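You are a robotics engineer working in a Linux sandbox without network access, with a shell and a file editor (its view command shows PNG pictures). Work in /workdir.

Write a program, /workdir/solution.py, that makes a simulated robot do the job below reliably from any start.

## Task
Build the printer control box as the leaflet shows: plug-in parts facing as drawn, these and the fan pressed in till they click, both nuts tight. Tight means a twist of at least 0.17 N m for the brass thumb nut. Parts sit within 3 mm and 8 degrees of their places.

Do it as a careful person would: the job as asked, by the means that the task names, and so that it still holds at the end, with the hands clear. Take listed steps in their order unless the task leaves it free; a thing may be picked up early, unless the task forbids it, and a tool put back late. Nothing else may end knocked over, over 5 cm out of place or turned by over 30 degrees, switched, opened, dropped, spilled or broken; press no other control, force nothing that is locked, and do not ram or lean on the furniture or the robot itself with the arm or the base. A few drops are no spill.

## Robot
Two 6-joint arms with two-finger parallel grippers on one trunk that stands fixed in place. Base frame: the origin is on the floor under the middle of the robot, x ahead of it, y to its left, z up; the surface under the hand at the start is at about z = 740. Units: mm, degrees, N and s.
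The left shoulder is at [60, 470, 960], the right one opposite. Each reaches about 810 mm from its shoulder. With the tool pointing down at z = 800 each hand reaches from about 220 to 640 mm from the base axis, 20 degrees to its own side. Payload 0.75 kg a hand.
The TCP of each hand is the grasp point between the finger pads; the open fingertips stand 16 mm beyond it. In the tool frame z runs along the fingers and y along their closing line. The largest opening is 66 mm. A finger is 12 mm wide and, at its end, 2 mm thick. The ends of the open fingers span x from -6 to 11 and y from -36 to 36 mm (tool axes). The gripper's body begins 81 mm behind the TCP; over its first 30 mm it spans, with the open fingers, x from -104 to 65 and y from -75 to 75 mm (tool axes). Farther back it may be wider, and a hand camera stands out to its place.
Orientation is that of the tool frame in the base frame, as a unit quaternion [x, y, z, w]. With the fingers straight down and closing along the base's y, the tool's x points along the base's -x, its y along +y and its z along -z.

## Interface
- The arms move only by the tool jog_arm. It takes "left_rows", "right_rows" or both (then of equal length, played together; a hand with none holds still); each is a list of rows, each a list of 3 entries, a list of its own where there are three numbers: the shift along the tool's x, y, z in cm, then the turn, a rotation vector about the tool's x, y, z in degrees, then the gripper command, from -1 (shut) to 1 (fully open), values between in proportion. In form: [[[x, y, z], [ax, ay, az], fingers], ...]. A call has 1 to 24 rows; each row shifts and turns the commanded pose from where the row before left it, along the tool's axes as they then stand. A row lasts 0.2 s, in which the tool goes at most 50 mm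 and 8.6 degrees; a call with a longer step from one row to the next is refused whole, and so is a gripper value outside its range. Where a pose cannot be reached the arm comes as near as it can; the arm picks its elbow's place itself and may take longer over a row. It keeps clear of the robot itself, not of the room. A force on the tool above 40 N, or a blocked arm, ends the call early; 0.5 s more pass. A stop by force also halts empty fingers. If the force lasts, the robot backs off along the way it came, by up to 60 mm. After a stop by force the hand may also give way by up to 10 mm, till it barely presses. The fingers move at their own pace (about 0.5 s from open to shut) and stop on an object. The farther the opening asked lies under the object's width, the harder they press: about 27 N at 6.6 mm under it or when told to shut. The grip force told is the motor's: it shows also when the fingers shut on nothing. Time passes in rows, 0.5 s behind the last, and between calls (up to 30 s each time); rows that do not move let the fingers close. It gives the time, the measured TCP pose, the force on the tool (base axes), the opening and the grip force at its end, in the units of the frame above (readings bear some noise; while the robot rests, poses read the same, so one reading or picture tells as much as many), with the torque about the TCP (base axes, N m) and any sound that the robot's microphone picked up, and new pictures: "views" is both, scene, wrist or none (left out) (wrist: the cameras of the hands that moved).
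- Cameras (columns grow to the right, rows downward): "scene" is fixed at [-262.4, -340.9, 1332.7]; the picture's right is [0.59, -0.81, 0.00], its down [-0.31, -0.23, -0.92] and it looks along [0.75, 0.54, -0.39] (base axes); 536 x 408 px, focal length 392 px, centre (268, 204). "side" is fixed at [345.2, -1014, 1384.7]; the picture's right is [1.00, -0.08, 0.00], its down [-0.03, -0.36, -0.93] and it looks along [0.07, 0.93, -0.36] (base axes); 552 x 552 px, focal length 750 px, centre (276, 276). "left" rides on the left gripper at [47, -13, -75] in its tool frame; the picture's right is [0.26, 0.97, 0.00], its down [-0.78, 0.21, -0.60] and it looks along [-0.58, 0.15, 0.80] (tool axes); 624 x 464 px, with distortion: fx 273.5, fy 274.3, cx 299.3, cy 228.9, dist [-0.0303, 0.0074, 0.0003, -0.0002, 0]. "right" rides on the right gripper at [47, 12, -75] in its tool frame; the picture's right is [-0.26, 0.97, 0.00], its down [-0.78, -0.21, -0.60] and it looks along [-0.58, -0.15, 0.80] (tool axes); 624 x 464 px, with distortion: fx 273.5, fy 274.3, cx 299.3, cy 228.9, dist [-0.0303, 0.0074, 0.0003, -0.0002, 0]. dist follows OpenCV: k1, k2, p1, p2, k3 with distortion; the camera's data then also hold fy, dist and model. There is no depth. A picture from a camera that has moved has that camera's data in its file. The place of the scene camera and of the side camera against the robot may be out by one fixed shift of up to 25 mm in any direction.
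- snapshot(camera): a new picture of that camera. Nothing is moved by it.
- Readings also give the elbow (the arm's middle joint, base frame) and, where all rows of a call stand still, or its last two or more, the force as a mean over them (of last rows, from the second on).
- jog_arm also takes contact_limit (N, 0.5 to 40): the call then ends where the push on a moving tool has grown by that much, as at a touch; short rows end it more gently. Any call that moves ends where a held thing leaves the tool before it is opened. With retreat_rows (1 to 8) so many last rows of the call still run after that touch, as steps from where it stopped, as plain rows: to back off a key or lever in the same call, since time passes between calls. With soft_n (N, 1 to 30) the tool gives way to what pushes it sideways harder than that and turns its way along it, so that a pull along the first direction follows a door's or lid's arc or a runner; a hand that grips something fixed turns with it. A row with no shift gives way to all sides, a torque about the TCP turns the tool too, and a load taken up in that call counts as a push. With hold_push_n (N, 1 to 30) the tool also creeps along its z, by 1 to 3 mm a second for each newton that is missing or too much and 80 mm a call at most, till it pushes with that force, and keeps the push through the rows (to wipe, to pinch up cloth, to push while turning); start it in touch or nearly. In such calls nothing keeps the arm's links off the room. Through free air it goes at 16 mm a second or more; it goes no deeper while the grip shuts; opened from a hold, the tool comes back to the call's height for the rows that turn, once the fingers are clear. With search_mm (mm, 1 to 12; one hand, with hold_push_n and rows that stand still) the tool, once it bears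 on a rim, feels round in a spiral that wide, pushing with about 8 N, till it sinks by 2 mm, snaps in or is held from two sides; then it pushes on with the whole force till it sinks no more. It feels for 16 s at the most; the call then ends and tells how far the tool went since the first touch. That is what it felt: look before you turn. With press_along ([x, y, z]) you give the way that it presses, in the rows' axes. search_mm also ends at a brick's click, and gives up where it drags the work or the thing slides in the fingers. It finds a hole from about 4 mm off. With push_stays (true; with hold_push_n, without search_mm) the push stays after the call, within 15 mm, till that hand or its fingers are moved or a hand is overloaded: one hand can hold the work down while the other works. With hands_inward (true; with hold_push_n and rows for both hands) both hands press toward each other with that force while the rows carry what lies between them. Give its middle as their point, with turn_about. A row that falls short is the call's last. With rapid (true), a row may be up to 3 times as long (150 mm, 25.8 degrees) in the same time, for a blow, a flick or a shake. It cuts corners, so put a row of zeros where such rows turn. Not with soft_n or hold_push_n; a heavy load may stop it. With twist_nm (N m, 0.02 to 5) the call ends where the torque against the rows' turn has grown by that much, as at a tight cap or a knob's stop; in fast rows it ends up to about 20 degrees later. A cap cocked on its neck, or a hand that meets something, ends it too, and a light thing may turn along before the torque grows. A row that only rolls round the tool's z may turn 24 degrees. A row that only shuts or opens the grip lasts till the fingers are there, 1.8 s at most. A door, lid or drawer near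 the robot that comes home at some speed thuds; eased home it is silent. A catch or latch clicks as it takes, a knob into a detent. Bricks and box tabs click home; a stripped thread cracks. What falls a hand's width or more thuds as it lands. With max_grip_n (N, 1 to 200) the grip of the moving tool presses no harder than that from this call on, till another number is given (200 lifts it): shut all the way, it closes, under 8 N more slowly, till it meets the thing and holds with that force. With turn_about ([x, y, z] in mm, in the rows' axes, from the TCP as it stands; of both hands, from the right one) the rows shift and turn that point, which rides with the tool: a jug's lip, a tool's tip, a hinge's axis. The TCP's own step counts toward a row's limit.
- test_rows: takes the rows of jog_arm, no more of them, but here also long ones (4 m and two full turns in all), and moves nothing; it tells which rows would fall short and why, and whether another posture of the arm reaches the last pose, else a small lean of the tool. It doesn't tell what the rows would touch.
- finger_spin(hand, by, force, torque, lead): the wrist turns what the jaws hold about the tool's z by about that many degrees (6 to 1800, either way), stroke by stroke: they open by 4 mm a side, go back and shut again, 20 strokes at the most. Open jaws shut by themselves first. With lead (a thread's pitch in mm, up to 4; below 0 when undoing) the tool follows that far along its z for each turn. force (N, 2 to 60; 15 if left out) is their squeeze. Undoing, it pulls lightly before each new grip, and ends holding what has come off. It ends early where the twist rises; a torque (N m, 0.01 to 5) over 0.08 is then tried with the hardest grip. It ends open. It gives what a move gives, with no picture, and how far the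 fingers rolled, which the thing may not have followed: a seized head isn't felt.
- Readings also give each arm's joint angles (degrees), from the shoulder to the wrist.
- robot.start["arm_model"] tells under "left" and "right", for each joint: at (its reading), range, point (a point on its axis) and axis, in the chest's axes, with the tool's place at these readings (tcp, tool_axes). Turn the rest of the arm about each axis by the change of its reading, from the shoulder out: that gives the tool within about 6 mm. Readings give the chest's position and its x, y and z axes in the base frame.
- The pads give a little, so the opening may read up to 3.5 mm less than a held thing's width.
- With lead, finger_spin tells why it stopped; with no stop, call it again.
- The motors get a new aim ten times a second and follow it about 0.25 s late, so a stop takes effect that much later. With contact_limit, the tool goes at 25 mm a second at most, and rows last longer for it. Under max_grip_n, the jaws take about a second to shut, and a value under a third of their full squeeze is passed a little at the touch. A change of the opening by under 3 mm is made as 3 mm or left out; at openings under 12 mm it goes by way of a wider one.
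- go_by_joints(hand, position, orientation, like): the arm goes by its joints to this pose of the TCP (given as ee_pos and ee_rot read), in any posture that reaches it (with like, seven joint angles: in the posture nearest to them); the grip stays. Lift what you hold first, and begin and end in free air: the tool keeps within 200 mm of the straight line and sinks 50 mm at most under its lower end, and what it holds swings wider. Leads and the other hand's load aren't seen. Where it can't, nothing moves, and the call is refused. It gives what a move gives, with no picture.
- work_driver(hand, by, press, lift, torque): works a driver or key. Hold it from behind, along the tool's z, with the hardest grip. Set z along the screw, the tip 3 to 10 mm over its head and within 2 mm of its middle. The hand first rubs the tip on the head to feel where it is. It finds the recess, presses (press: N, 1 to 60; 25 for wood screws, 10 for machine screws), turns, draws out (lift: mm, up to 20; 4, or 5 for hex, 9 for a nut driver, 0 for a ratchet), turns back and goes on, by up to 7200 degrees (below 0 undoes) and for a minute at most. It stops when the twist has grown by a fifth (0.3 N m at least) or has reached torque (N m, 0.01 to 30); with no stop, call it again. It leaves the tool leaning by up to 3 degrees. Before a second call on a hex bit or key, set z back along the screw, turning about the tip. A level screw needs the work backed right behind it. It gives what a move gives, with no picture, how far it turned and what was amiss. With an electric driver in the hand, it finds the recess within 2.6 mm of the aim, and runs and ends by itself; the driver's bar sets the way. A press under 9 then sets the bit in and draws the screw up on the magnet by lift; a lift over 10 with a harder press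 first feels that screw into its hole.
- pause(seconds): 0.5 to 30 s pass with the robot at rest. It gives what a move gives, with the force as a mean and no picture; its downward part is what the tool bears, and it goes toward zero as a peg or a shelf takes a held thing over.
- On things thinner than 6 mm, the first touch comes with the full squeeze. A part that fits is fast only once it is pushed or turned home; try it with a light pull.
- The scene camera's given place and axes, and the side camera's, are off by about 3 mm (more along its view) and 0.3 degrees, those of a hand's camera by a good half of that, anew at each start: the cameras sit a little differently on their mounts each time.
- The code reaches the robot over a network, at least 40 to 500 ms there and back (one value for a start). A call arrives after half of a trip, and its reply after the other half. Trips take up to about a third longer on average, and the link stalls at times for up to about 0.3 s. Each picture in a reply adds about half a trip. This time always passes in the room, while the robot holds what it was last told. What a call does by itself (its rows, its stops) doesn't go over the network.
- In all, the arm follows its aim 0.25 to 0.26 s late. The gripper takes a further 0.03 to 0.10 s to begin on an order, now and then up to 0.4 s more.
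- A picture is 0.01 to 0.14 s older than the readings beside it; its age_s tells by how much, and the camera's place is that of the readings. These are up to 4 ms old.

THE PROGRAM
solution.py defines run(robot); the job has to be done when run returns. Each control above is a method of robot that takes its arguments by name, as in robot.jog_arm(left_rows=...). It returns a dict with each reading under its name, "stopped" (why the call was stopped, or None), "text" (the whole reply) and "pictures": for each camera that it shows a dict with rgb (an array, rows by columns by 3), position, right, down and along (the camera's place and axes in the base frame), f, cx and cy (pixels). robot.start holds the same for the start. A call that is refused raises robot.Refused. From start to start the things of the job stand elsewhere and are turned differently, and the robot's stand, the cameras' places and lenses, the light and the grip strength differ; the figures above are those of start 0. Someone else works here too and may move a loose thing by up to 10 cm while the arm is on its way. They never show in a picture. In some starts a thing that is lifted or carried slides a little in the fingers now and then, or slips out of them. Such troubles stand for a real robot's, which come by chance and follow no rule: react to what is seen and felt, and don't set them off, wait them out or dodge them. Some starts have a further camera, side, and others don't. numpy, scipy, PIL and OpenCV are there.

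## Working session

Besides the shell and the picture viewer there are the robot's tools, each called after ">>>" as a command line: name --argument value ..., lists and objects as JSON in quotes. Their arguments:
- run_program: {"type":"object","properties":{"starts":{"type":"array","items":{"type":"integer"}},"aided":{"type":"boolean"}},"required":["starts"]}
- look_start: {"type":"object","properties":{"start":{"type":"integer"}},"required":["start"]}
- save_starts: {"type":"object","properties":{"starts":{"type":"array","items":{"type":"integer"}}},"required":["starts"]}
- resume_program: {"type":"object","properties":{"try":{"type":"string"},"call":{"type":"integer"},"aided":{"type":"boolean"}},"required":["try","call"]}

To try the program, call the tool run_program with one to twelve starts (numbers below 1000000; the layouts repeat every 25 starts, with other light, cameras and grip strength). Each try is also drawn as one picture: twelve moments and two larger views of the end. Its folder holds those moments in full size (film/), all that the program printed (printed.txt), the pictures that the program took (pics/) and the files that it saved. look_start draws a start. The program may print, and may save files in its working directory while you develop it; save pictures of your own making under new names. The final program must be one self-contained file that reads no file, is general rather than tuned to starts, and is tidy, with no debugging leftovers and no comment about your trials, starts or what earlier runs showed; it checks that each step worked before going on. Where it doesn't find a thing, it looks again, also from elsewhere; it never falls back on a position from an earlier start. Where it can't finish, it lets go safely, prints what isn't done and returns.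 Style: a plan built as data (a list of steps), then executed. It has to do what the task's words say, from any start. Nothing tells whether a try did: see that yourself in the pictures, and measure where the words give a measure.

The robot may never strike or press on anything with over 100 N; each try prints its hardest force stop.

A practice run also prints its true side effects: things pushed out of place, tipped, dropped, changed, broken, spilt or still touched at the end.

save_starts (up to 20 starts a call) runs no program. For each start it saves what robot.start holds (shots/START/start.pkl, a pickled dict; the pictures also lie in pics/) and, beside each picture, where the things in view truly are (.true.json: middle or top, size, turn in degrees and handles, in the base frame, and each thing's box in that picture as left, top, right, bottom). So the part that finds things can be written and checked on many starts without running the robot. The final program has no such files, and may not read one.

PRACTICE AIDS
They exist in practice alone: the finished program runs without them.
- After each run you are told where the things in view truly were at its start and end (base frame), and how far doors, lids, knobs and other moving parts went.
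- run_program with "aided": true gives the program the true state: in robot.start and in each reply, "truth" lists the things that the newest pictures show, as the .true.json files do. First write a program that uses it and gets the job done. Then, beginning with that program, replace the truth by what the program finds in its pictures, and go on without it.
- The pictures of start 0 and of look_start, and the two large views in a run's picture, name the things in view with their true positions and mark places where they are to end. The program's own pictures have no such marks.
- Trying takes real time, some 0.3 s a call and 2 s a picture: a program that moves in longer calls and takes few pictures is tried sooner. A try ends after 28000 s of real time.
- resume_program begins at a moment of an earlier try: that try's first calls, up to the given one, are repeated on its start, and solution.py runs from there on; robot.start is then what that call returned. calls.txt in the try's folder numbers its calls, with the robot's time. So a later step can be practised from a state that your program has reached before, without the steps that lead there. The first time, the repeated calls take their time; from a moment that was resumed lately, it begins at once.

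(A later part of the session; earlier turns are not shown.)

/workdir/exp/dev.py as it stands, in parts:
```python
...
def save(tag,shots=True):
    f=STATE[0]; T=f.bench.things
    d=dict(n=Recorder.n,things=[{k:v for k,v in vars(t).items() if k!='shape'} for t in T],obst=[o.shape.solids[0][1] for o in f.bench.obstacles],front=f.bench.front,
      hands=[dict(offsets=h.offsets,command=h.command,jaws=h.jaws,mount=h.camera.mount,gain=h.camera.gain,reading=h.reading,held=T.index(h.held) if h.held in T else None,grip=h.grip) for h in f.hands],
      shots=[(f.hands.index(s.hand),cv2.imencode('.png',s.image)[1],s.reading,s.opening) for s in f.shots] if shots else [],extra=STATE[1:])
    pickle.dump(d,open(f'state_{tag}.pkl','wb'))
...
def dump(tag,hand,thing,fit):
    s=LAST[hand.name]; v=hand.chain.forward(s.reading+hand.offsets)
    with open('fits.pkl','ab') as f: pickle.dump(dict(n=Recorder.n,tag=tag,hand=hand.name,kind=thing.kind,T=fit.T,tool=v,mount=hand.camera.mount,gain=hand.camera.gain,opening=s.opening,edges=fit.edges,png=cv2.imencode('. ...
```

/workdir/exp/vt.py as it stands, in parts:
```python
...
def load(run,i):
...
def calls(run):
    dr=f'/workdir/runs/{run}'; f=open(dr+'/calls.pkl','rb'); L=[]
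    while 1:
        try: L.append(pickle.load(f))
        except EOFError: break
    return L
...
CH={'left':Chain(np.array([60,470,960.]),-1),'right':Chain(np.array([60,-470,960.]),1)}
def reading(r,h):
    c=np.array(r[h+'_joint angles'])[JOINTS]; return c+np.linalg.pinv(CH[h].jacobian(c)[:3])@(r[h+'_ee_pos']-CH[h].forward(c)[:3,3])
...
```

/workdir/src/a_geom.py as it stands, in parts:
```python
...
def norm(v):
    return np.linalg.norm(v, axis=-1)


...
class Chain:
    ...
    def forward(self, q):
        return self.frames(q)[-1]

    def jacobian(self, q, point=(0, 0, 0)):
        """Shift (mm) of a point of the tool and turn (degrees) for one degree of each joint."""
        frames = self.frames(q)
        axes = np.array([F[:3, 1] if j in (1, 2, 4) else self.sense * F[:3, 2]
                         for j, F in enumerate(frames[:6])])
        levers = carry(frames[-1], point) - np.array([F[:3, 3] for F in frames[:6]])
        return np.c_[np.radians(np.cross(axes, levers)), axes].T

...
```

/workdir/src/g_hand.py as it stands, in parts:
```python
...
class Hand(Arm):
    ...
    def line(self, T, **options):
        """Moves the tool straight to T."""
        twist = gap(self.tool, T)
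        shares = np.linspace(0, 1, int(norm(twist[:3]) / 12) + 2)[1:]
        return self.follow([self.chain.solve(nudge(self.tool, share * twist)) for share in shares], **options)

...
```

```bash
cd /workdir && cat src/h_finder.py
```

```text
# ---------------------------------------------------------------- finding the things

CELL = 4.0
GROUND = np.dstack(np.meshgrid(np.arange(160, 900, CELL), np.arange(-640, 700, CELL), indexing="ij"))
DRIFT = spread(1.5, 0.5)
LYING_FLAT = spread((1e3, 1e3, 0.3), (0.1, 0.1, 1e3))

# Big things: their main colour (None: any but the bench's), and the usual heights of that colour and of their origin.
BIG = {"case": ("black", 8, 0), "main board": ("circuit", 17, 17.6), "hood": ("grey", 35, 8),
       "module board": (None, 8, 0), "hood board": (None, 8, 0)}
# Small parts: how many there are and the colours they are spotted by.
SMALL = {"driver": (4, ("blue", "purple")), "blue fuse": (1, ("blue",)), "red fuse": (1, ("red",)),
         "fan": (1, ("black",)), "nut": (2, ("brass",)), "green plug": (1, ("green",)),
         "orange plug": (1, ("orange",)), "radio": (1, ("black",))}
LOOK_ALIKES = [("blue", "purple"), ("red", "orange", "brass"), ("green", "circuit"), ("black", "circuit", "purple", "blue")]
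# The turns about its own z after which a part looks and fits the same.
SYMMETRY = {"red fuse": 180, "blue fuse": 180, "fan": 90, "nut": 30, "hood": 180}
# The wire holes or shield that mark a front: places across it, its y, the mark's height and that of a plain strip.
MARKS = {"green plug": ((-7.6, -2.5, 2.5, 7.6), -6, 13.5, 18.2), "orange plug": ((-2.5, 2.5), -6, 13.5, 18.2),
         "radio": ((-4, 0, 4), -2, 15, 24)}
SIDES_DOWN = [pose(), turn(x=180), turn(x=90), turn(y=90), turn(x=-90), turn(y=-90)]


def ground_map(views, layers, height):
    """One layer of each view laid on a level and averaged, steep views counting most; and where any view sees."""
    points = np.dstack([GROUND, np.full(GROUND.shape[:2], BENCH + height)])
    total = weights = 0
    for view, layer in zip(views, layers):
        pixels = view.pixels(points)
        weight = view.shows(pixels) * unit(points - view.camera[:3, 3])[..., 2] ** 8
        total, weights = total + weight * sample(layer.astype(np.float32), pixels), weights + weight
    return total / (weights + 1e-6), weights > 0.003


def peaks(score, count, apart):
    """The cells with the highest scores, each this far from the others."""
    score, cells = score.copy(), []
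    for _ in range(count):
        cells.append(np.unravel_index(score.argmax(), score.shape))
        score[norm(GROUND - GROUND[cells[-1]]) < apart] = -np.inf
    return cells


def rectangles(kind, views, front, near, count):
    """The likeliest poses of a big thing: where its colour fills its outline and ends there."""
    colour, height, level = BIG[kind]
    chance, seen = ground_map(views, [view.chance[..., COLOUR[colour or "wood"]] for view in views], height)
    if not colour:
        chance = np.clip(1.2 - 2 * chance, -0.2, 1)
    evidence = ((chance - 0.4) * seen * (GROUND[..., 0] > front)).astype(np.float32)
    spots = CELL * (np.indices((91, 91)).transpose(1, 2, 0) - 45)
    yaws, scores = np.arange(-180, 0, 5), []
    for yaw in yaws:
        outside = (np.abs(spots @ turn(z=yaw)[:2, :2]) - SHAPES[kind].half[:2]).max(-1)
        scores.append(cv2.filter2D(evidence, -1, np.select([outside < 0, outside < 24], [1.0, -1.0])))
    best, turns = np.where(near, np.max(scores, axis=0), -1e9), yaws[np.argmax(scores, axis=0)]
    return [shift(*GROUND[cell], BENCH + level) @ turn(z=turns[cell]) for cell in peaks(best, count, 45)]


def fit_views(shape, T, covariance, views, reaches=(6, 4, 3, 2, 2)):
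    """Fits a shape to several pictures in turn; the last one has the most say."""
    fits = []
    for view in views:
        fits.append(view.fit(shape, T, covariance + DRIFT, reaches))
        T, covariance = fits[-1].T, fits[-1].covariance
    return Fit(T, covariance, *np.mean([(fit.edges, fit.colours, fit.area) for fit in fits], axis=0))


def calibrate(hands, sightings):
    """Finds each joint's hidden offset and the things' poses so that all sightings agree."""
    unknowns = hands + list(dict.fromkeys(thing for _, thing, _ in sightings))
    slots = {one: 6 * k + np.arange(6) for k, one in enumerate(unknowns)}
    for round_ in range(10):
        knowledge, pull = np.eye(6 * len(unknowns)) * 1e-4, np.zeros(6 * len(unknowns))
        terms = [(slots[hand], np.eye(6), -hand.offsets, spread((0.7, 0.7, 1), 2.2)) for hand in hands]
        for thing in unknowns[len(hands):]:
            miss = gap(thing.T, levelled(thing.T, BENCH + BIG[thing.kind][2]))
            if thing.kind == "case" or (len(sightings) > 5 and norm(miss[3:]) < 1.3 and abs(miss[2]) < 5.5):
                terms.append((slots[thing], np.eye(6), miss, LYING_FLAT))
        for shot, thing, fit in sightings:
            chain, q = shot.hand.chain, shot.reading + shot.hand.offsets
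            seen = fit.moved(chain.forward(q))
            miss, covariance = gap(seen.T, thing.T), 4 * seen.covariance + spread(0.7, 0.25)
            doubt = 1 + (round_ > 1) * miss @ np.linalg.solve(covariance, miss) / 12
            terms.append((np.r_[slots[shot.hand], slots[thing]], np.c_[chain.jacobian(q, fit.T[:3, 3]), -np.eye(6)],
                          miss, covariance * doubt))
        for slot, J, miss, covariance in terms:
            knowledge[np.ix_(slot, slot)] += J.T @ np.linalg.solve(covariance, J)
            pull[slot] += J.T @ np.linalg.solve(covariance, miss)
        step = np.linalg.solve(knowledge, pull)
        for hand in hands:
            hand.offsets = hand.offsets + step[slots[hand]]
        for thing in unknowns[len(hands):]:
            thing.T = nudge(thing.T, step[slots[thing]])


def levelled(T, height):
    return shift(T[0, 3], T[1, 3], height) @ turn(z=heading(T[:3, 0]))


def mark_evidence(kind, T, views):
    """Above zero where the pictures show a part's mark on the face that T makes its front, below where not."""
    across, y, mark, plain = MARKS[kind]
    evidence = 0.0
    for view in views:
        pixels = view.pixels(carry(T, [[(x, y, z) for x in across] for z in (mark, plain)]))
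        facing = -T[:3, 1] @ unit(view.camera[:3, 3] - carry(T, (0, y, mark)))
        if facing > 0.25 and view.shows(pixels).all():
            ratio = np.divide(*sample(view.image, pixels).max(2).mean(1) + 10)
            evidence += facing * np.clip(4 * (ratio - 1.3) if kind == "radio" else 5 * (0.75 - ratio), -1, 1)
    return evidence


class Finder:
    """Looks over the bench with the hand cameras and enters what it finds."""

    def __init__(self, bench, hands):
        self.bench, self.hands = bench, hands
        self.shots = []

    def views(self, shots):
        return [shot.hand.view(shot) for shot in shots]

    def call(self, hand):
        """Gets the other hand out of this one's way."""
        for other in self.hands:
            if other is not hand:
                other.park()
        return hand

    def nearest_hand(self, point):
        return self.call(min(self.hands, key=lambda hand: norm(point - hand.chain.shoulder)))

    def sweep(self, twist=0):
        """Pictures of the whole working area from high above."""
        shots = []
        for hand in self.hands:
            side = np.sign(hand.chain.shoulder[1])
            self.call(hand).jaws = FULL_OPENING
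            for x, y, yaw in ((300, 400, -70), (440, 420, 15), (550, 400, -20), (540, 230, 20),
                              (440, 230, -25), (430, 70, -10), (310, 120, -90)):
                hand.move(shift(x, side * y, BENCH + 200) @ turn(z=side * (yaw + twist)) @ DOWN)
                shots.append(hand.shoot())
        return shots

    def survey(self):
        for hand in self.hands:
            hand.anchor(shift(z=5) @ hand.tool)
        self.shots = self.sweep()
        for hand in self.hands:
            images = [shot.image for shot in self.shots if shot.hand is hand]
            hand.camera.balance(images)
            hand.camera.calibrate(images, FULL_OPENING)
        self.find_front()
        self.guess_big_things()
        self.bench.obstacles.append(obstacle(box("black", (0, 1000), 1400, (0, BENCH + 50))[1]))
        sightings = []
        for hand in self.hands[::-1]:
            near = min(self.bench.all("main board", "hood"), key=lambda thing: norm(thing.middle - hand.chain.shoulder))
            for thing, count in ((near, 6), (self.bench.one("case"), 3)):
                self.sight(self.call(hand), thing, count, sightings)
        self.bench.obstacles.pop()
        self.find_front()
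        self.find_boards()
        self.find_obstacles()

    def find_front(self):
        views = self.views(self.shots)
        wood, seen = ground_map(views, [view.chance[..., COLOUR["wood"]] for view in views], 0)
        step = np.convolve(((wood - 0.5) * seen).sum(1) / (seen.sum(1) + 20), np.repeat([1, -1], 6), "same")
        self.bench.front = GROUND[np.argmax(step[:len(step) // 2]), 0, 0] - CELL / 2

    def guess_big_things(self):
        views = self.views(self.shots)
        for kind in ("main board", "hood", "case"):
            guesses = rectangles(kind, views, self.bench.front + 20, True, 1)
            self.bench.things.append(Thing(kind, guesses[0]))
            log('guess', kind, brief(guesses[0]))  # dev
        self.find_obstacles()

    def find_obstacles(self):
        """Whatever else covers a good patch of the bench is taken to be tall."""
        views = self.views(self.shots)
        bare, seen = ground_map(views, [view.chance[..., [COLOUR["wood"], COLOUR["fibre"]]].sum(-1) for view in views], 0)
        foreign = seen & (bare < 0.65) & (GROUND[..., 0] > self.bench.front + 60) & ~self.surroundings(45)
        foreign &= np.abs(GROUND[..., 1] - self.bench.one("case").T[1, 3]) < 560
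        count, labels = cv2.connectedComponents(cv2.morphologyEx(foreign.astype(np.uint8), cv2.MORPH_OPEN, np.ones((15, 15))))
        del self.bench.obstacles[1:]
        for label in range(1, count):
            corners = cv2.approxPolyDP(cv2.convexHull(GROUND[labels == label].astype(np.float32)), 4, True)[:, 0]
            self.bench.obstacles.append(obstacle([(x + rise / 2, y, BENCH + rise) for x, y in corners for rise in (0, 280)]))
            log('obstacle', corners.min(0), corners.max(0))  # dev

    def surroundings(self, margin):
        """The cells of the bench that lie under the big things or this near to them."""
        return (GROUND[..., 0] > self.bench.front + 6) & np.any(
            [(np.abs((GROUND - thing.T[:2, 3]) @ thing.T[:2, :2]) < thing.shape.half[:2] + margin).all(-1)
             for thing in self.bench.all(*BIG)], axis=0)

    def locate(self, thing, view, within):
        """The best fit in one picture of a big thing that may lie this far from where it is entered."""
        near = norm(GROUND - thing.T[:2, 3]) < within
        starts = [thing.T] + [T @ turn(z=flip) for T in rectangles(thing.kind, [view], self.bench.front, near, 1) for flip in (0, 180)]
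        fits = [view.fit(thing.shape, T @ shift(z=rise), spread(15, 5), (16, 12, 8, 5, 3, 2, 2))
                for T in starts for rise in (0, 12)]
        return max(fits, key=lambda fit: fit.merit * fit.edges)

    def sight(self, hand, thing, count, sightings):
        """Looks at a big thing in unlike postures, which shows where it is and how the joints are off."""
        postures, found = [], 0
        for _ in range(2 * count):
            poses, directions = hand.viewpoints(thing.middle, 230)
            joints = hand.chain.solve(poses) / (15, 15, 20, 25, 25, 70)
            novelty = np.min([norm(joints - q) for q in postures], axis=0) if postures else 10 * directions[:, 2]
            probe = hand.view(self.shots[0]._replace(opening=FULL_OPENING))
            shares = np.array([probe.share(thing.shape, probe.camera @ inverse(T @ hand.camera.mount) @ thing.T) for T in poses])
            shot = hand.shoot_from(poses, 30 * np.maximum(0.92 - shares, 0) + 10 * (directions[:, 2] < 0.72) - novelty)
            postures.append(hand.joints / (15, 15, 20, 25, 25, 70))
            self.shots.append(shot)
            fit = self.locate(thing, hand.view(shot), 130)
            log('sight', hand.name, thing.kind, fit.edges, fit.colours, gap(thing.T, fit.T))  # dev
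            if fit.edges > 0.5 and fit.colours > 0.5:
                if norm(gap(thing.T, fit.T)) > 25 + 25 * (found < 2):
                    sightings[:] = [one for one in sightings if one[1] is not thing]
                    thing.T = fit.T
                sightings.append((shot, thing, fit.moved(inverse(hand.tool))))
                calibrate(self.hands, sightings)
                found += 1
                if found == count:
                    return
        if not found:
            raise Trouble("the %s was not found" % thing.kind)

    def find_boards(self):
        """Finds the two flat boards that the parts were laid out on."""
        whole = [view.past(self.bench.all("case")) for view in self.views(self.shots)]
        views = [view.past(self.bench.things) for view in whole]
        for kind, load in (("module board", "main board"), ("hood board", "hood")):
            fits = []
            for T in rectangles(kind, whole, self.bench.front, norm(GROUND - self.bench.one(load).T[:2, 3]) < 150, 3):
                best = sorted(views, key=lambda view: view.share(SHAPES[kind], T) / norm(gap(view.camera, T)[:3]))[-5:]
                fits += [fit_views(SHAPES[kind], T @ turn(z=flip), spread((8, 8, 0), (0, 0, 4)), best, (10, 6, 3, 2, 2))
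                         for flip in (0, 180)]
            log(kind, np.array([100 * f.edges * f.colours for f in fits]))  # dev
            best = max(fits, key=lambda fit: fit.edges * fit.colours * (1 + 0.07 * fit.T[0, 1]))
            self.bench.things.append(Thing(kind, levelled(best.T, BENCH)))

    def candidates(self, kind):
        """Places where the part's colour shows and no known thing accounts for it, the likeliest first."""
        keys = SMALL[kind][1]
        alike = [COLOUR[name] for name in next(names for names in LOOK_ALIKES if keys[0] in names)]
        views = self.views(self.shots)
        layers = [view.chance[..., [COLOUR[key] for key in keys]].max(-1)
                  * ~widen(np.isin(view.backdrop(self.bench.things)[1], alike), 4) for view in views]
        chance, size = ground_map(views, layers, 16)[0], SHAPES[kind].half.max() / CELL
        score = cv2.GaussianBlur(chance, (0, 0), size / 2) - 1.5 * cv2.GaussianBlur(chance, (0, 0), 2 * size)
        points = np.c_[GROUND.reshape(-1, 2), np.full(score.size, BENCH + 5)]
        score *= (self.bench.room(points, self.bench.things, 0) > 20).reshape(score.shape)
        score *= 0.5 * self.surroundings(60) + 0.5 * self.surroundings(150)
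        return [np.r_[GROUND[cell], BENCH + 14] for cell in peaks(score, 8, 22) if score[cell] > 0.05]

    def close_views(self, point):
        """Two near pictures of a place from unlike directions; those at hand are used again."""
        views, sides = [], []
        for shot in self.shots[::-1]:
            camera = shot.hand.chain.forward(shot.reading + shot.hand.offsets) @ shot.hand.camera.mount
            side = camera[:3, 3] - point
            if len(views) < 2 and norm(side) < 185 and angle(side, UP) < 45 and all(angle(side, s) > 30 for s in sides):
                view = shot.hand.view(shot)
                if view.shows(view.pixels(point + box("black", 40, 40, 20)[1])).all():
                    views.append(view)
                    sides.append(side)
        while len(views) < 2:
            views.append(self.close_view(point, sides))
            sides.append(views[-1].camera[:3, 3] - point)
        return views

    def close_view(self, point, sides, distance=155):
        """A new picture of a place, slantwise and from another direction than these."""
        hand = self.nearest_hand(point)
        poses, directions = hand.viewpoints(point, distance)
        alike = sum(np.maximum(45 - angle(directions, side), 0) for side in sides)
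        self.shots.append(hand.shoot_from(poses, hand.travel(poses) + np.abs(angle(directions, UP) - 30) / 4
                                          + alike / 3 + 10 * self.blocked(point, directions)))
        return hand.view(self.shots[-1])

    def blocked(self, point, directions):
        return np.any([self.bench.room(point + reach * directions) < 8 for reach in (28, 42)], axis=0)

    def recognise(self, kind, point, views):
        """The best fit of a small part near a point, whichever way it lies."""
        shape, keys = SHAPES[kind], [COLOUR[key] for key in SMALL[kind][1]]
        known = [thing for thing in self.bench.all(*SMALL) if norm(thing.middle - point) < 70]
        views = [view.past(known, 1) for view in views]
        point = self.colour_middle(keys, point, views, shape.half.max() + 4)
        anchor = np.concatenate([face for face, colour in zip(shape.faces, shape.colours) if colour in keys]).mean(0)
        level, best = self.bench.level(point), []
        for tilt, favour in ((3, 1.15), (15, 1)):
            fits = []
            for side, yaw in itertools.product(SIDES_DOWN[:{360: 6, 180: 4}.get(SYMMETRY.get(kind, 360), 3)], range(0, 360, 30)):
                T = turn(z=yaw) @ side @ pose(-anchor)
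                height = level - carry(T, shape.corners)[:, 2].min() if tilt < 5 else point[2]
                T = pose(views[0].on_level(views[0].pixels(point), height)) @ T
                fits.append((views[0].fit(shape, T, spread((4, 4, 2), (tilt, tilt, 15)), (10, 6, 4)), side))
            fits.sort(key=lambda one: -one[0].merit)
            for fit, side in fits[:12]:
                fit = fit_views(shape, fit.T, spread(2, (tilt, tilt, 12)), views[::-1])
                fit = fit_views(shape, fit.T, spread(1, (tilt / 2, tilt / 2, 6)), views, (4, 3, 2, 2))
                best.append((fit.merit * favour * (1.1 if side[2, 2] == 1 else 1), fit))
        return max(best, key=lambda one: one[0])[1]

    @staticmethod
    def colour_middle(keys, point, views, radius):
        """Where the lines of sight through the middles of the coloured patches near a point meet."""
        for _ in range(4):
            knowledge, pull = np.eye(3) * 0.02, point * 0.02
            for view in views:
                rows, columns = np.nonzero((view.chance[..., keys].max(-1) > 0.5) & ~view.hidden)
                rays = unit(view.lens.rays[rows, columns] @ view.camera[:3, :3].T)
                rays = rays[norm(np.cross(rays, point - view.camera[:3, 3])) < radius]
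                if len(rays):
                    across = np.eye(3) - np.outer(*[unit(rays.mean(0))] * 2)
                    knowledge, pull = knowledge + across, pull + across @ view.camera[:3, 3]
            point = np.linalg.solve(knowledge, pull)
        return point

    def search(self, kind):
        """Enters the missing parts of this kind that the pictures at hand lead to; tells whether all are there."""
        count, keys = SMALL[kind]
        for point in self.candidates(kind) if len(self.bench.all(kind)) < count else []:
            if any(norm(thing.middle - point) < 13 for thing in self.bench.all(*SMALL)):
                continue
            try:
                views = self.close_views(point)
            except Trouble:
                continue
            rivals = [other for other in SMALL if other == kind or keys[0] == SMALL[other][1][0] == "blue"]
            fits = {other: self.recognise(other, point, views) for other in rivals}
            found, fit = max(fits.items(), key=lambda item: item[1].merit)
            log('search', kind, point, [(k, round(float(f.edges), 2), round(float(f.colours), 2), int(f.merit)) for k, f in fits.items()])  # dev
            halo = views[-1].past(self.bench.all("case", "main board", *SMALL)).halo(SHAPES[found], fit.T, [COLOUR[key] for key in keys])
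            overlap = -self.bench.room(carry(fit.T, SHAPES[found].points), floor=0).min()
            log('   halo', halo, overlap)  # dev
            if fit.edges - halo > 0.3 and fit.colours > 0.55 and overlap < 6 and len(self.bench.all(found)) < SMALL[found][0]:
                self.bench.things.append(Thing(found, fit.T))
                if found in MARKS:
                    self.tell_front(self.bench.things[-1])
                self.settle(self.bench.things[-1])
            if len(self.bench.all(kind)) == count:
                break
        return len(self.bench.all(kind)) == count

    def settle(self, thing):
        """Enters a part at the height where it just touches what it lies on."""
        level = self.bench.level(thing.middle)
        if abs(thing.bottom - level) < 4:
            thing.T = shift(z=level - thing.bottom) @ thing.T
        elif thing.bottom < BENCH + 4:
            thing.T = shift(z=BENCH - thing.bottom) @ thing.T

    def find_parts(self):
        """Finds every small part that is not entered yet, with new sweeps if need be."""
        for twist in (12, -15, 25):
            missing = [kind for kind in SMALL if not self.search(kind)]
            if not missing:
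                return
            self.shots = self.sweep(twist)
        raise Trouble("not found: " + ", ".join(missing))

    def find_again(self, thing):
        """Looks for a thing that is not where it was entered: first round that place, then everywhere."""
        point = np.r_[thing.middle[:2], BENCH + 25]
        self.shots = []
        if thing.kind in BIG:
            return self.follow_big(thing)
        self.bench.things.remove(thing)
        self.close_view(point, [self.close_view(point, [], 230).camera[:3, 3] - point], 230)
        self.find_parts()

    def follow_big(self, thing):
        sides = []
        for distance in (260, 320, 260, 320):
            view = self.close_view(thing.middle, sides, distance)
            sides.append(view.camera[:3, 3] - thing.middle)
            fit = self.locate(thing, view, 160)
            if fit.edges > 0.5 and fit.colours > 0.5:
                moved, thing.T = norm(gap(thing.T, fit.T)), fit.T
                if moved < 10:
                    return
        raise Trouble("the %s was not found again" % thing.kind)

    def tell_front(self, thing):
        """Turns the entry of a plug or the radio so that its front is where pictures show its mark."""
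        turns = [turn(z=yaw) for yaw in range(0, 360, 90 if thing.kind == "orange plug" else 180)]
        views = []
        for _ in range(4):
            hand = self.nearest_hand(thing.middle)
            poses, directions = hand.viewpoints(thing.middle, 150)
            evidence = np.array([mark_evidence(thing.kind, thing.T @ one, views) for one in turns])
            fronts = np.array([-(thing.T @ one)[:3, 1] for one in turns])
            unseen = (np.abs(evidence) < 0.3) & (fronts[:, 2] > -0.55)
            if np.diff(np.sort(evidence))[-1] > 0.35 and not (unseen.any() and evidence.max() < 0.35):
                break
            news = np.clip(directions @ fronts[unseen if unseen.any() else fronts[:, 2] > -0.55].T, 0.25, 0.65).sum(1)
            self.shots.append(hand.shoot_from(poses, hand.travel(poses) - 30 * news + 10 * self.blocked(thing.middle, directions)))
            view = hand.view(self.shots[-1])
            seen = view.fit(thing.shape, thing.T, spread(2.5, 3))
            view.camera = thing.T @ inverse(seen.T) @ view.camera
            views.append(view)
        evidence = [mark_evidence(thing.kind, thing.T @ one, views) for one in turns]
        log('front', thing.kind, np.array(evidence) * 10, len(views))  # dev
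        thing.T = thing.T @ turns[np.argmax(evidence)]
```

```bash
cd /workdir && cat ld.py fv.py; grep -n "^def " exp/vt.py
```

```text
import glob
for _f in sorted(glob.glob('/workdir/src/*.py')): exec(compile(open(_f).read(),_f,'exec'))
if 'run' not in globals(): run=None
exec(open('/workdir/exp/dev.py').read())
exec(open('/workdir/exp/vt.py').read())
np.set_printoptions(precision=1)
import os; os.path.exists('/workdir/v/a.png') and os.remove('/workdir/v/a.png')
# fv.py cols W scale run:n,n,... : overlays of logged fits
exec(open('/workdir/ld.py').read())
cols,W,s=int(sys.argv[1]),int(sys.argv[2]),float(sys.argv[3]); ims=[]
for spec in sys.argv[4:]:
    r,ns=spec.split(':'); F=fits(glob.glob(f'/workdir/runs/{r}*')[0].split('/')[-1])
    for n in map(int,ns.split(',')):
        D=[d for d in F if d['n']==n]; d=D[0]
        ims.append(crop(fview(d),carry(d['T'],SHAPES[d['kind']].middle) if W<400 else carry(d['tool']@d['mount'],(0,0,100)),[(SHAPES[e['kind']],e['T']) for e in D],W,s)); cv2.putText(ims[-1],str(n),(3,14),0,.5,(255,0,0),2)
show(ims,cols)
4:def load(run,i):
14:def samp(img,uv,mode=cv2.INTER_LINEAR):
16:def vis_edges(shape,T,mask=None):
30:def seek(img,uv,n,reach):
40:def jac(P,n,c):
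43:def efit(shape,T,img,sched=(12,8,5,3,2,2),mask=None):
54:def draw(img,shape,T,s=2,mask=None,col=(255,255,0)):
61:def rectify(img,T,w,h,z,s):
64:def grid(im,w,h,s,step=10):
70:def show(ims,cols,name='a'):
74:def truthT(d,name,dz=0):
77:def fingermask(run,ids):
80:def corner_map(shape):
89:def bundle(build,par,obs,spacing=1.,sched=(4,3,3,2,2,1.5),damp=.5):
112:def multi(shape,T,img,mask,n=12,sig=(3,3,3,1,1,1),sched=(8,5,3,2),seed=0):
119:def calls(run):
125:def shots(run,h):
133:def reading(r,h):
135:def setup(run,h):
142:def mid(sh): return (sh.corners.min(0)+sh.corners.max(0))/2
145:def state(run,tag):
149:def moves(run,thr=1.5):
163:def check(f,s):
173:def crop(v,point,things=(),W=64,s=3,seg=False):
181:def gmap(f,s=1.2):
185:def fits(run):
190:def fview(d):
```

```bash
cd /workdir && export OMP_NUM_THREADS=1 OPENBLAS_NUM_THREADS=1 && sed -n 165,200p exp/vt.py && python3 fv.py 3 170 3 011:2126,2133,2141,2146,2159,2162
```

```text
    for t in TRUTH0[s%25]:
        if t['name'] in KIND:
            L=f.bench.all(KIND[t['name']])
            if not L: out.append(KIND[t['name']]+' MISSING'); continue
            m=min(L,key=lambda m:norm(m.middle-t['centre']))
            out.append(f"{m.kind[:6]} {','.join(str(int(round(v))) for v in m.middle-t['centre'])} y{wrap(heading(m.T[:3,0])-t['yaw']):.0f} t{angle(m.T[:3,2],UP)-t['tilt']:.0f}")
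    print(s,'front',f.bench.front,' | '.join(out))
PAL=np.array([[200,170,120],[120,80,40],[0,0,0],[220,220,220],[0,80,255],[160,0,200],[255,0,0],[0,255,0],[0,100,0],[255,130,0],[255,255,0]],np.uint8)
def crop(v,point,things=(),W=64,s=3,seg=False):
    im=np.clip(v.image,0,255).astype(np.uint8)
    if seg: im=PAL[v.chance[...,:11].argmax(-1)]
    im=cv2.resize(im,None,fx=s,fy=s,interpolation=cv2.INTER_CUBIC)
    for sh,T in things:
        for u in v.outline(sh,inverse(v.camera)@T)[1]:
            x,y=np.round((u+.5)*s-.5).astype(int); im[y,x]=(255,255,0)
    n=int(W*s); return cv2.getRectSubPix(im,(n,n),tuple(map(float,v.pixels(point)*s)))
def gmap(f,s=1.2):
    V=f.views(f.shots); im=np.dstack([ground_map(V,[v.image[...,c] for v in V],8)[0] for c in range(3)]).clip(0,255).astype(np.uint8)
    w,seen=ground_map(V,[v.chance[...,0] for v in V],8); fb=ground_map(V,[v.chance[...,1] for v in V],8)[0]
    return [cv2.resize(x[:150][::-1,::-1],None,fx=s,fy=s) for x in(im,(np.dstack([w,fb,seen*.3])*255).astype(np.uint8))]
def fits(run):
    f=open(f'/workdir/runs/{run}/fits.pkl','rb'); L=[]
    while 1:
        try: L.append(pickle.load(f))
        except Exception: return L
def fview(d):
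    c=Camera.__new__(Camera); c.lens=LENS; c.mount=d['mount']
    return View(LENS,cv2.imdecode(d['png'],1)*d['gain'],d['tool']@d['mount'],c.hidden(d['opening']))
```

View /workdir/v/a.png

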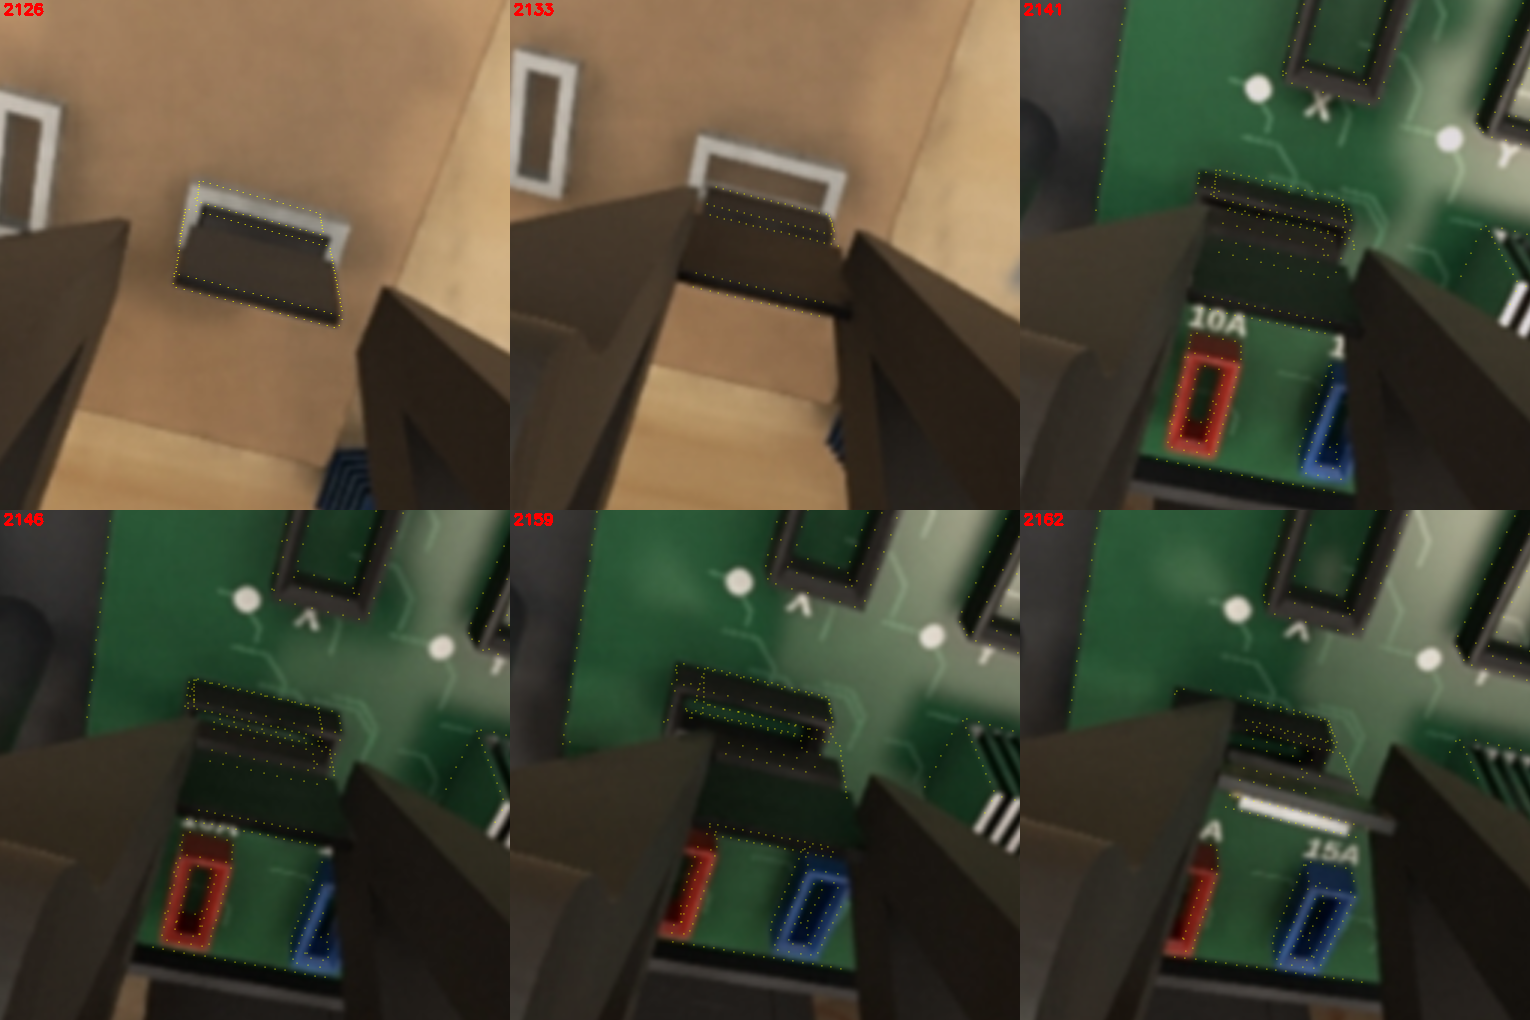

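```bash
cd /workdir && export OMP_NUM_THREADS=1 OPENBLAS_NUM_THREADS=1
sed -n 119,162p exp/vt.py; cat exp/m10.py
```

```text
def calls(run):
    dr=f'/workdir/runs/{run}'; f=open(dr+'/calls.pkl','rb'); L=[]
    while 1:
        try: L.append(pickle.load(f))
        except EOFError: break
    return L
def shots(run,h):
    files=sorted(glob.glob(f'/workdir/runs/{run}/pics/*_{h}*.png')); k=0; last={}
    for n,(name,_,r,st) in enumerate(calls(run)):
        last={**last,**r}
        if h in r['pictures']:
            r['pictures'][h]['rgb']=cv2.imread(files[k])[:,:,::-1].copy() if n else pickle.load(open(f'/workdir/runs/{run}/start.pkl','rb'))['pictures'][h]['rgb']
            k+=1; yield n,last
CH={'left':Chain(np.array([60,470,960.]),-1),'right':Chain(np.array([60,-470,960.]),1)}
def reading(r,h):
    c=np.array(r[h+'_joint angles'])[JOINTS]; return c+np.linalg.pinv(CH[h].jacobian(c)[:3])@(r[h+'_ee_pos']-CH[h].forward(c)[:3,3])
def setup(run,h):
    S=[r for n,r in shots(run,h)]
    for r in S: r['img']=LENS.straighten(r['pictures'][h]['rgb']); r['q']=reading(r,h)
    c=Camera(S[0]['pictures'][h],CH[h].forward(S[0]['q']))
    c.balance([r['img'] for r in S[:7]]); c.calibrate([r['img'] for r in S if r[h+'_opening']>65.5][:6],66.0)
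    return c,S
KIND={'motor driver':'driver','radio module':'radio','red blade fuse':'red fuse','blue blade fuse':'blue fuse','green terminal plug':'green plug','orange terminal plug':'orange plug','brass thumb nut':'nut','case fan':'fan','main board':'main board','control case':'case','case hood':'hood','module board':'module board','hood board':'hood board'}
def mid(sh): return (sh.corners.min(0)+sh.corners.max(0))/2
class Fake:
    def __init__(s,run): s.start=pickle.load(open(f'/workdir/runs/{run}/start.pkl','rb'))
def state(run,tag):
    r=Fake(run); b=Bench(); f=Finder(b,[Hand(r,h,b) for h in('left','right')]); d=restore(f,f'/workdir/runs/{run}/state_{tag}.pkl')
    for h,e in zip(f.hands,d['hands']): h.reading=e['reading']
    f.d=d; return f
def moves(run,thr=1.5):
    seen={}; last={}
    for n,(name,k,r,st) in enumerate(calls(run)):
        last={**last,**r}
        for t in r.get('truth') or []:
            if 'yaw' not in t: continue
            c=np.array(t['centre']); L=seen.setdefault(t['name'],[])
            near=[e for e in L if norm(e[0]-c)<thr]
            if near: near[0][1]=n
            else:
                if len(L)>={'motor driver':4,'brass thumb nut':2}.get(t['name'],1): 
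                    e=min(L,key=lambda e:norm(e[0]-c)); print(n,t['name'],c,t['yaw'],t.get('tilt'),'was',e[0],'at',e[1])
                L.append([c,n])
TRUTH0=pickle.load(open('/workdir/truth0.pkl','rb'))
exec(open('/workdir/ld.py').read())
np.set_printoptions(precision=2)
def lev(ch,q):
    F=ch.frames(q); J=ch.jacobian(q,(0,0,-110)); return -J[2]/np.radians(1)/1000*np.r_[1,1,1,1,1,1]
D=[]
for run in sys.argv[1:]:
    L=calls(run); prev={}
    for n,(name,k,r,stt) in enumerate(L):
        for h in CH:
            if h+'_ee_pos' in r:
                q=reading(r,h)
                if name=='jog_arm' and h+'_rows' in k and len(k[h+'_rows'])<24 and not r['stopped']:
                    rows=[x for x in k[h+'_rows'] if norm(np.array(x[0]))+norm(np.array(x[1]))>1e-6]
                    if not rows: continue
                    c=stt[h][0]; d=c-CH[h].solve(CH[h].forward(c)@inverse(pose(np.array(rows[-1][0])*10)@turn(*rows[-1][1])))
                    q2=reading(L[n+1][2],h) if n+1<len(L) and L[n+1][0]=='pause' else q
                    D.append(np.r_[d*len(rows),c-q2,lev(CH[h],q),q2-q,sys.argv.index(run),h=='left'])
A=np.array(D)
for j in (1,2,3,4):
    for sg in(-1,1):
        m=A[:,j]*sg>6; X=np.c_[np.ones(m.sum()),A[m,12+j]]; y=A[m,6+j]; c=np.linalg.lstsq(X,y,rcond=None)[0]; e=y-X@c
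        print(j,sg,m.sum(),c,'sd',y.std().round(2),e.std().round(2),'per run',np.array([e[A[m,24]==r].mean() for r in np.unique(A[m,24])]).round(1))
m=np.abs(A[:,18:24]).sum(1)>0; print('settle in pause',np.abs(A[m,18:24]).mean(0),np.abs(A[m,18:24]).max(0))
```

```bash
cd /workdir && export OMP_NUM_THREADS=1 OPENBLAS_NUM_THREADS=1 && cat > exp/m13.py <<'E'
exec(open('/workdir/ld.py').read())
np.set_printoptions(precision=2)
def lev(ch,q): return -np.degrees(ch.jacobian(q,(0,0,-110))[2])/1000
D=[]
for run in sys.argv[1:]:
    L=calls(run); prev={}
    for n,(name,k,r,stt) in enumerate(L):
        for h in CH:
            if h+'_ee_pos' in r and h in stt:
                q=reading(r,h); c=stt[h][0]
                moved=name=='jog_arm' and h+'_rows' in k
                nrow=sum(norm(np.array(x[0]))+norm(np.array(x[1]))>1e-6 for x in k[h+'_rows']) if moved else 0
                if h in prev and (moved or name=='pause'):
                    D.append(dict(run=run,n=n,h=h,name=name,q=q,c=c,q0=prev[h][0],c0=prev[h][1],rows=nrow,t=r['time'],lev=lev(CH[h],q),f=r[h+'_wrist_force'],op=r[h+'_opening']))
                prev[h]=(q,c)
pickle.dump(D,open('/workdir/joint.pkl','wb'))
for d in D:
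    if d['h']=='left' and 20<d['n']<75: print(d['n'],d['name'][:3],d['rows'],'dq',d['q']-d['q0'],'lag',d['c']-d['q'],'z',round(CH['left'].forward(d['q'])[2,3],1))
E
python3 exp/m13.py 011_start5 | sed 's/  */ /g'
```

```text
21 pau 0 dq [-0.1 0.01 -0.17 0.21 0.15 0. ] lag [-0.22 -2.5 0.07 0.94 -0.32 -0.58] z 918.2
23 jog 14 dq [-17.16 30.36 -39.73 -33.22 29.26 -47. ] lag [ 0.23 -0.4 1.1 0.09 -1.02 0.07] z 811.8
24 pau 0 dq [ 0.01 0.06 0.19 0. -0.34 0. ] lag [ 0.23 -0.46 0.91 0.09 -0.68 0.07] z 810.3
26 jog 0 dq [0.01 0.19 0.02 0. 0.02 0. ] lag [ 0.22 -0.65 0.89 0.09 -0.7 0.07] z 808.3
27 jog 2 dq [ 0.06 0.93 1.29 -0.01 -2.52 0.2 ] lag [ 0.42 -0.46 0.89 -0.02 -0.97 0.19] z 792.7
28 jog 2 dq [ 0.04 -0.1 0.65 -0.09 -0.4 -0.2 ] lag [ 0.39 -2.85 0.24 0.07 -0.57 0.2 ] z 790.5
29 jog 2 dq [ 0.14 -0.05 0.57 0.01 -0.76 0. ] lag [ 0.25 -1.47 -0.77 0.24 0.19 0.39] z 788.2
30 pau 0 dq [ 0.01 -0.02 0.01 0. 0.02 0. ] lag [ 0.24 -1.45 -0.78 0.23 0.17 0.39] z 788.3
32 jog 2 dq [ 0.01 0.37 0.17 0. -0.71 0. ] lag [ 0.2 0.39 -1.58 0.19 0.11 0.42] z 783.8
33 jog 2 dq [-0.01 0.19 -0.13 -0. 0.13 0. ] lag [ 0.19 0.2 -1.45 0.18 0.58 0.42] z 782.6
34 jog 1 dq [ 0.05 0.05 -0.04 -0.02 -0.02 0.1 ] lag [ 0.16 0.15 -1.4 0.21 0.6 0.32] z 782.3
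35 jog 0 dq [ 0.01 0.04 -0.1 0. 0.08 0.4 ] lag [ 0.15 0.11 -1.31 0.2 0.52 -0.08] z 782.4
36 jog 3 dq [-0.13 -1.63 -0.77 -0.11 2.25 0. ] lag [ 0.13 -3.05 -0.6 0.12 0.36 -0.02] z 802.2
37 pau 0 dq [-0.03 -0.03 -0.1 0.13 0.12 0. ] lag [ 0.16 -3.02 -0.5 -0.01 0.24 -0.02] z 803.0
39 jog 15 dq [34.04 -9.46 17.29 0.18 -7.92 28.7 ] lag [ 0.01 -0.15 -0.01 0.05 -0.15 -0.31] z 808.4
40 pau 0 dq [ 0.03 0.07 0.1 0.01 -0.18 0. ] lag [-0.02 -0.22 -0.11 0.04 0.03 -0.31] z 807.3
42 jog 2 dq [ 0. 1.83 0.62 0.2 -2.1 -0.1 ] lag [-0.2 -0.23 0.03 0.4 -0.45 -0.6 ] z 787.7
43 jog 2 dq [-0.21 0.13 -0.1 0.2 -0.51 -0.3 ] lag [-0.08 -0.53 -0.84 0.2 0.06 -0.3 ] z 786.9
44 jog 2 dq [ 0.04 0.01 -0.21 -0.02 0.28 -0.2 ] lag [ 0.21 -2.18 -0.57 0.02 0.38 -0.1 ] z 787.8
45 pau 0 dq [ 0.01 -0.03 -0. 0. 0.01 0. ] lag [ 0.2 -2.15 -0.57 0.02 0.37 -0.1 ] z 788.1
47 jog 2 dq [-0.04 0.33 -0.61 0.22 1.53 0.1 ] lag [-0.13 0.11 -1.56 0.32 0.52 -0.12] z 788.0
48 jog 2 dq [ 0.01 0.25 -0.46 0. 0.31 0. ] lag [-0.07 -0.14 -1.1 0.32 0.21 -0.3 ] z 787.9
49 jog 1 dq [-0. 0.08 -0.16 0.1 0.04 0. ] lag [-0.08 -0.22 -0.94 0.22 -0.41 -0.3 ] z 787.9
50 pau 0 dq [-0.01 0.16 -0.31 -0. -0.03 0. ] lag [-0.07 -0.38 -0.64 0.23 -0.38 -0.3 ] z 787.8
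52 jog 2 dq [ 0.46 0.34 1.46 -1.41 -2.8 0.7 ] lag [ 0.23 -0.15 0.22 -0.13 -0.39 0.33] z 777.9
53 pau 0 dq [-0. -0.08 0.16 -0. -0.24 0. ] lag [ 0.24 -0.07 0.06 -0.13 -0.15 0.33] z 777.9
55 jog 0 dq [ 0.01 0. -0.01 0.1 -0.01 0. ] lag [ 0.23 -0.08 0.06 -0.23 -0.14 0.33] z 777.9
56 jog 4 dq [ 0.06 -3.34 -0.73 0.02 4.33 0. ] lag [-0. -2.85 -0.8 0.01 0.17 -0.03] z 811.8
58 jog 24 dq [ -27.02 -23.59 51.67 1.3 -41.32 -149.4 ] lag [-0.07 0.1 0.27 0.22 -0.52 -0.13] z 788.3
59 pau 0 dq [ 0.01 0.19 0.1 0.02 -0.3 0. ] lag [-0.08 -0.09 0.18 0.19 -0.22 -0.13] z 786.9
61 jog 0 dq [-0.03 0.25 0.04 -0.01 0.01 0. ] lag [-0.05 -0.34 0.14 0.2 -0.23 -0.13] z 785.1
62 jog 3 dq [ 1.5 2.74 -1.45 -7.7 0.58 9.9 ] lag [ 0.43 -0.1 -0.5 -0.89 0.02 1.14] z 772.4
63 pau 0 dq [ 0.09 0.09 -0.06 -0.5 0. 0.5 ] lag [ 0.34 -0.19 -0.44 -0.39 0.02 0.64] z 772.1
65 jog 1 dq [ 1.44 1.36 1.09 -8.21 -3.19 11. ] lag [ 0.17 -0.16 0.35 -0.54 -0.58 0.25] z 762.3
66 jog 0 dq [ 0.03 0.05 0.25 -1. -0.52 0.4 ] lag [ 0.13 -0.21 0.1 0.46 -0.06 -0.15] z 761.6
67 jog 3 dq [-0.07 -3.06 -0.02 2.61 3.33 -3. ] lag [ 0.07 -2.26 -0.51 -0.25 0.22 0.45] z 779.6
68 pau 0 dq [-0.1 -0.21 -0. 0.08 0.11 -0.2 ] lag [ 0.17 -2.06 -0.5 -0.33 0.1 0.65] z 780.9
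70 jog 20 dq [-14.17 1.33 1.39 52.2 10.36 59.3 ] lag [ 0.29 -0.21 0.69 0.42 -0.71 -0.17] z 777.0
71 pau 0 dq [ 0. 0.17 0.08 0.31 -0.3 -0.1 ] lag [ 0.29 -0.38 0.61 0.11 -0.41 -0.07] z 775.8
73 jog 2 dq [-0.97 1.89 1.12 6.81 -2.08 -7.6 ] lag [ 0.03 -0.1 0.46 0.36 -0.27 -0.35] z 764.5
74 jog 2 dq [ 0.03 0.06 0.2 0.11 -0.01 -0.3 ] lag [ 0.34 -1.33 0.26 0.25 0.15 -0.05] z 763.6
```

```bash
cd /workdir && export OMP_NUM_THREADS=1 OPENBLAS_NUM_THREADS=1 && cat > exp/m14.py <<'E'
exec(open('/workdir/ld.py').read())
np.set_printoptions(precision=2)
D=[d for d in pickle.load(open('joint.pkl','rb')) if d['h']=='left']
from PIL import Image
W=1500; H=150; im=np.full((H*6,W,3),255,np.uint8)
E=[]
for a,b in zip(D,D[1:]):
    if a['name']=='jog_arm' and a['rows']:
        E.append((a['n'],a['q'],a['q']-a['q0'],a['c']-(b['q'] if b['name']=='pause' else a['q']),a['lev'],a['rows'],b['name']=='pause',a['t']))
for j in range(6):
    cv2.line(im,(0,H*j+H//2-(30 if j==1 else 0)),(W,H*j+H//2-(30 if j==1 else 0)),(200,200,200),1)
    qs=np.array([e[1][j] for e in E]); lo,hi=np.percentile(qs,[2,98])
    cv2.putText(im,f'j{j} {lo:.0f}..{hi:.0f}',(0,H*j+12),0,.5,(0,0,0))
    for n,q,dq,lag,lv,rows,p,t in E:
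        if abs(dq[j])>0.3 and rows<6 and (p or abs(dq[j])<3):
            y=int(H*j+H//2-(30 if j==1 else 0)-lag[j]*(30 if j==1 else 50)); col=(255,0,0) if dq[j]>0 else (0,0,255)
            cv2.circle(im,(int((q[j]-lo)/(hi-lo)*700),y),2,col,-1) if lo<=q[j]<=hi else 0
            cv2.circle(im,(750+int(n/2170*750),y),2,col,-1)
Image.fromarray(im).save('v/a.png')
E
python3 exp/m14.py
```

```text
(no output)
```

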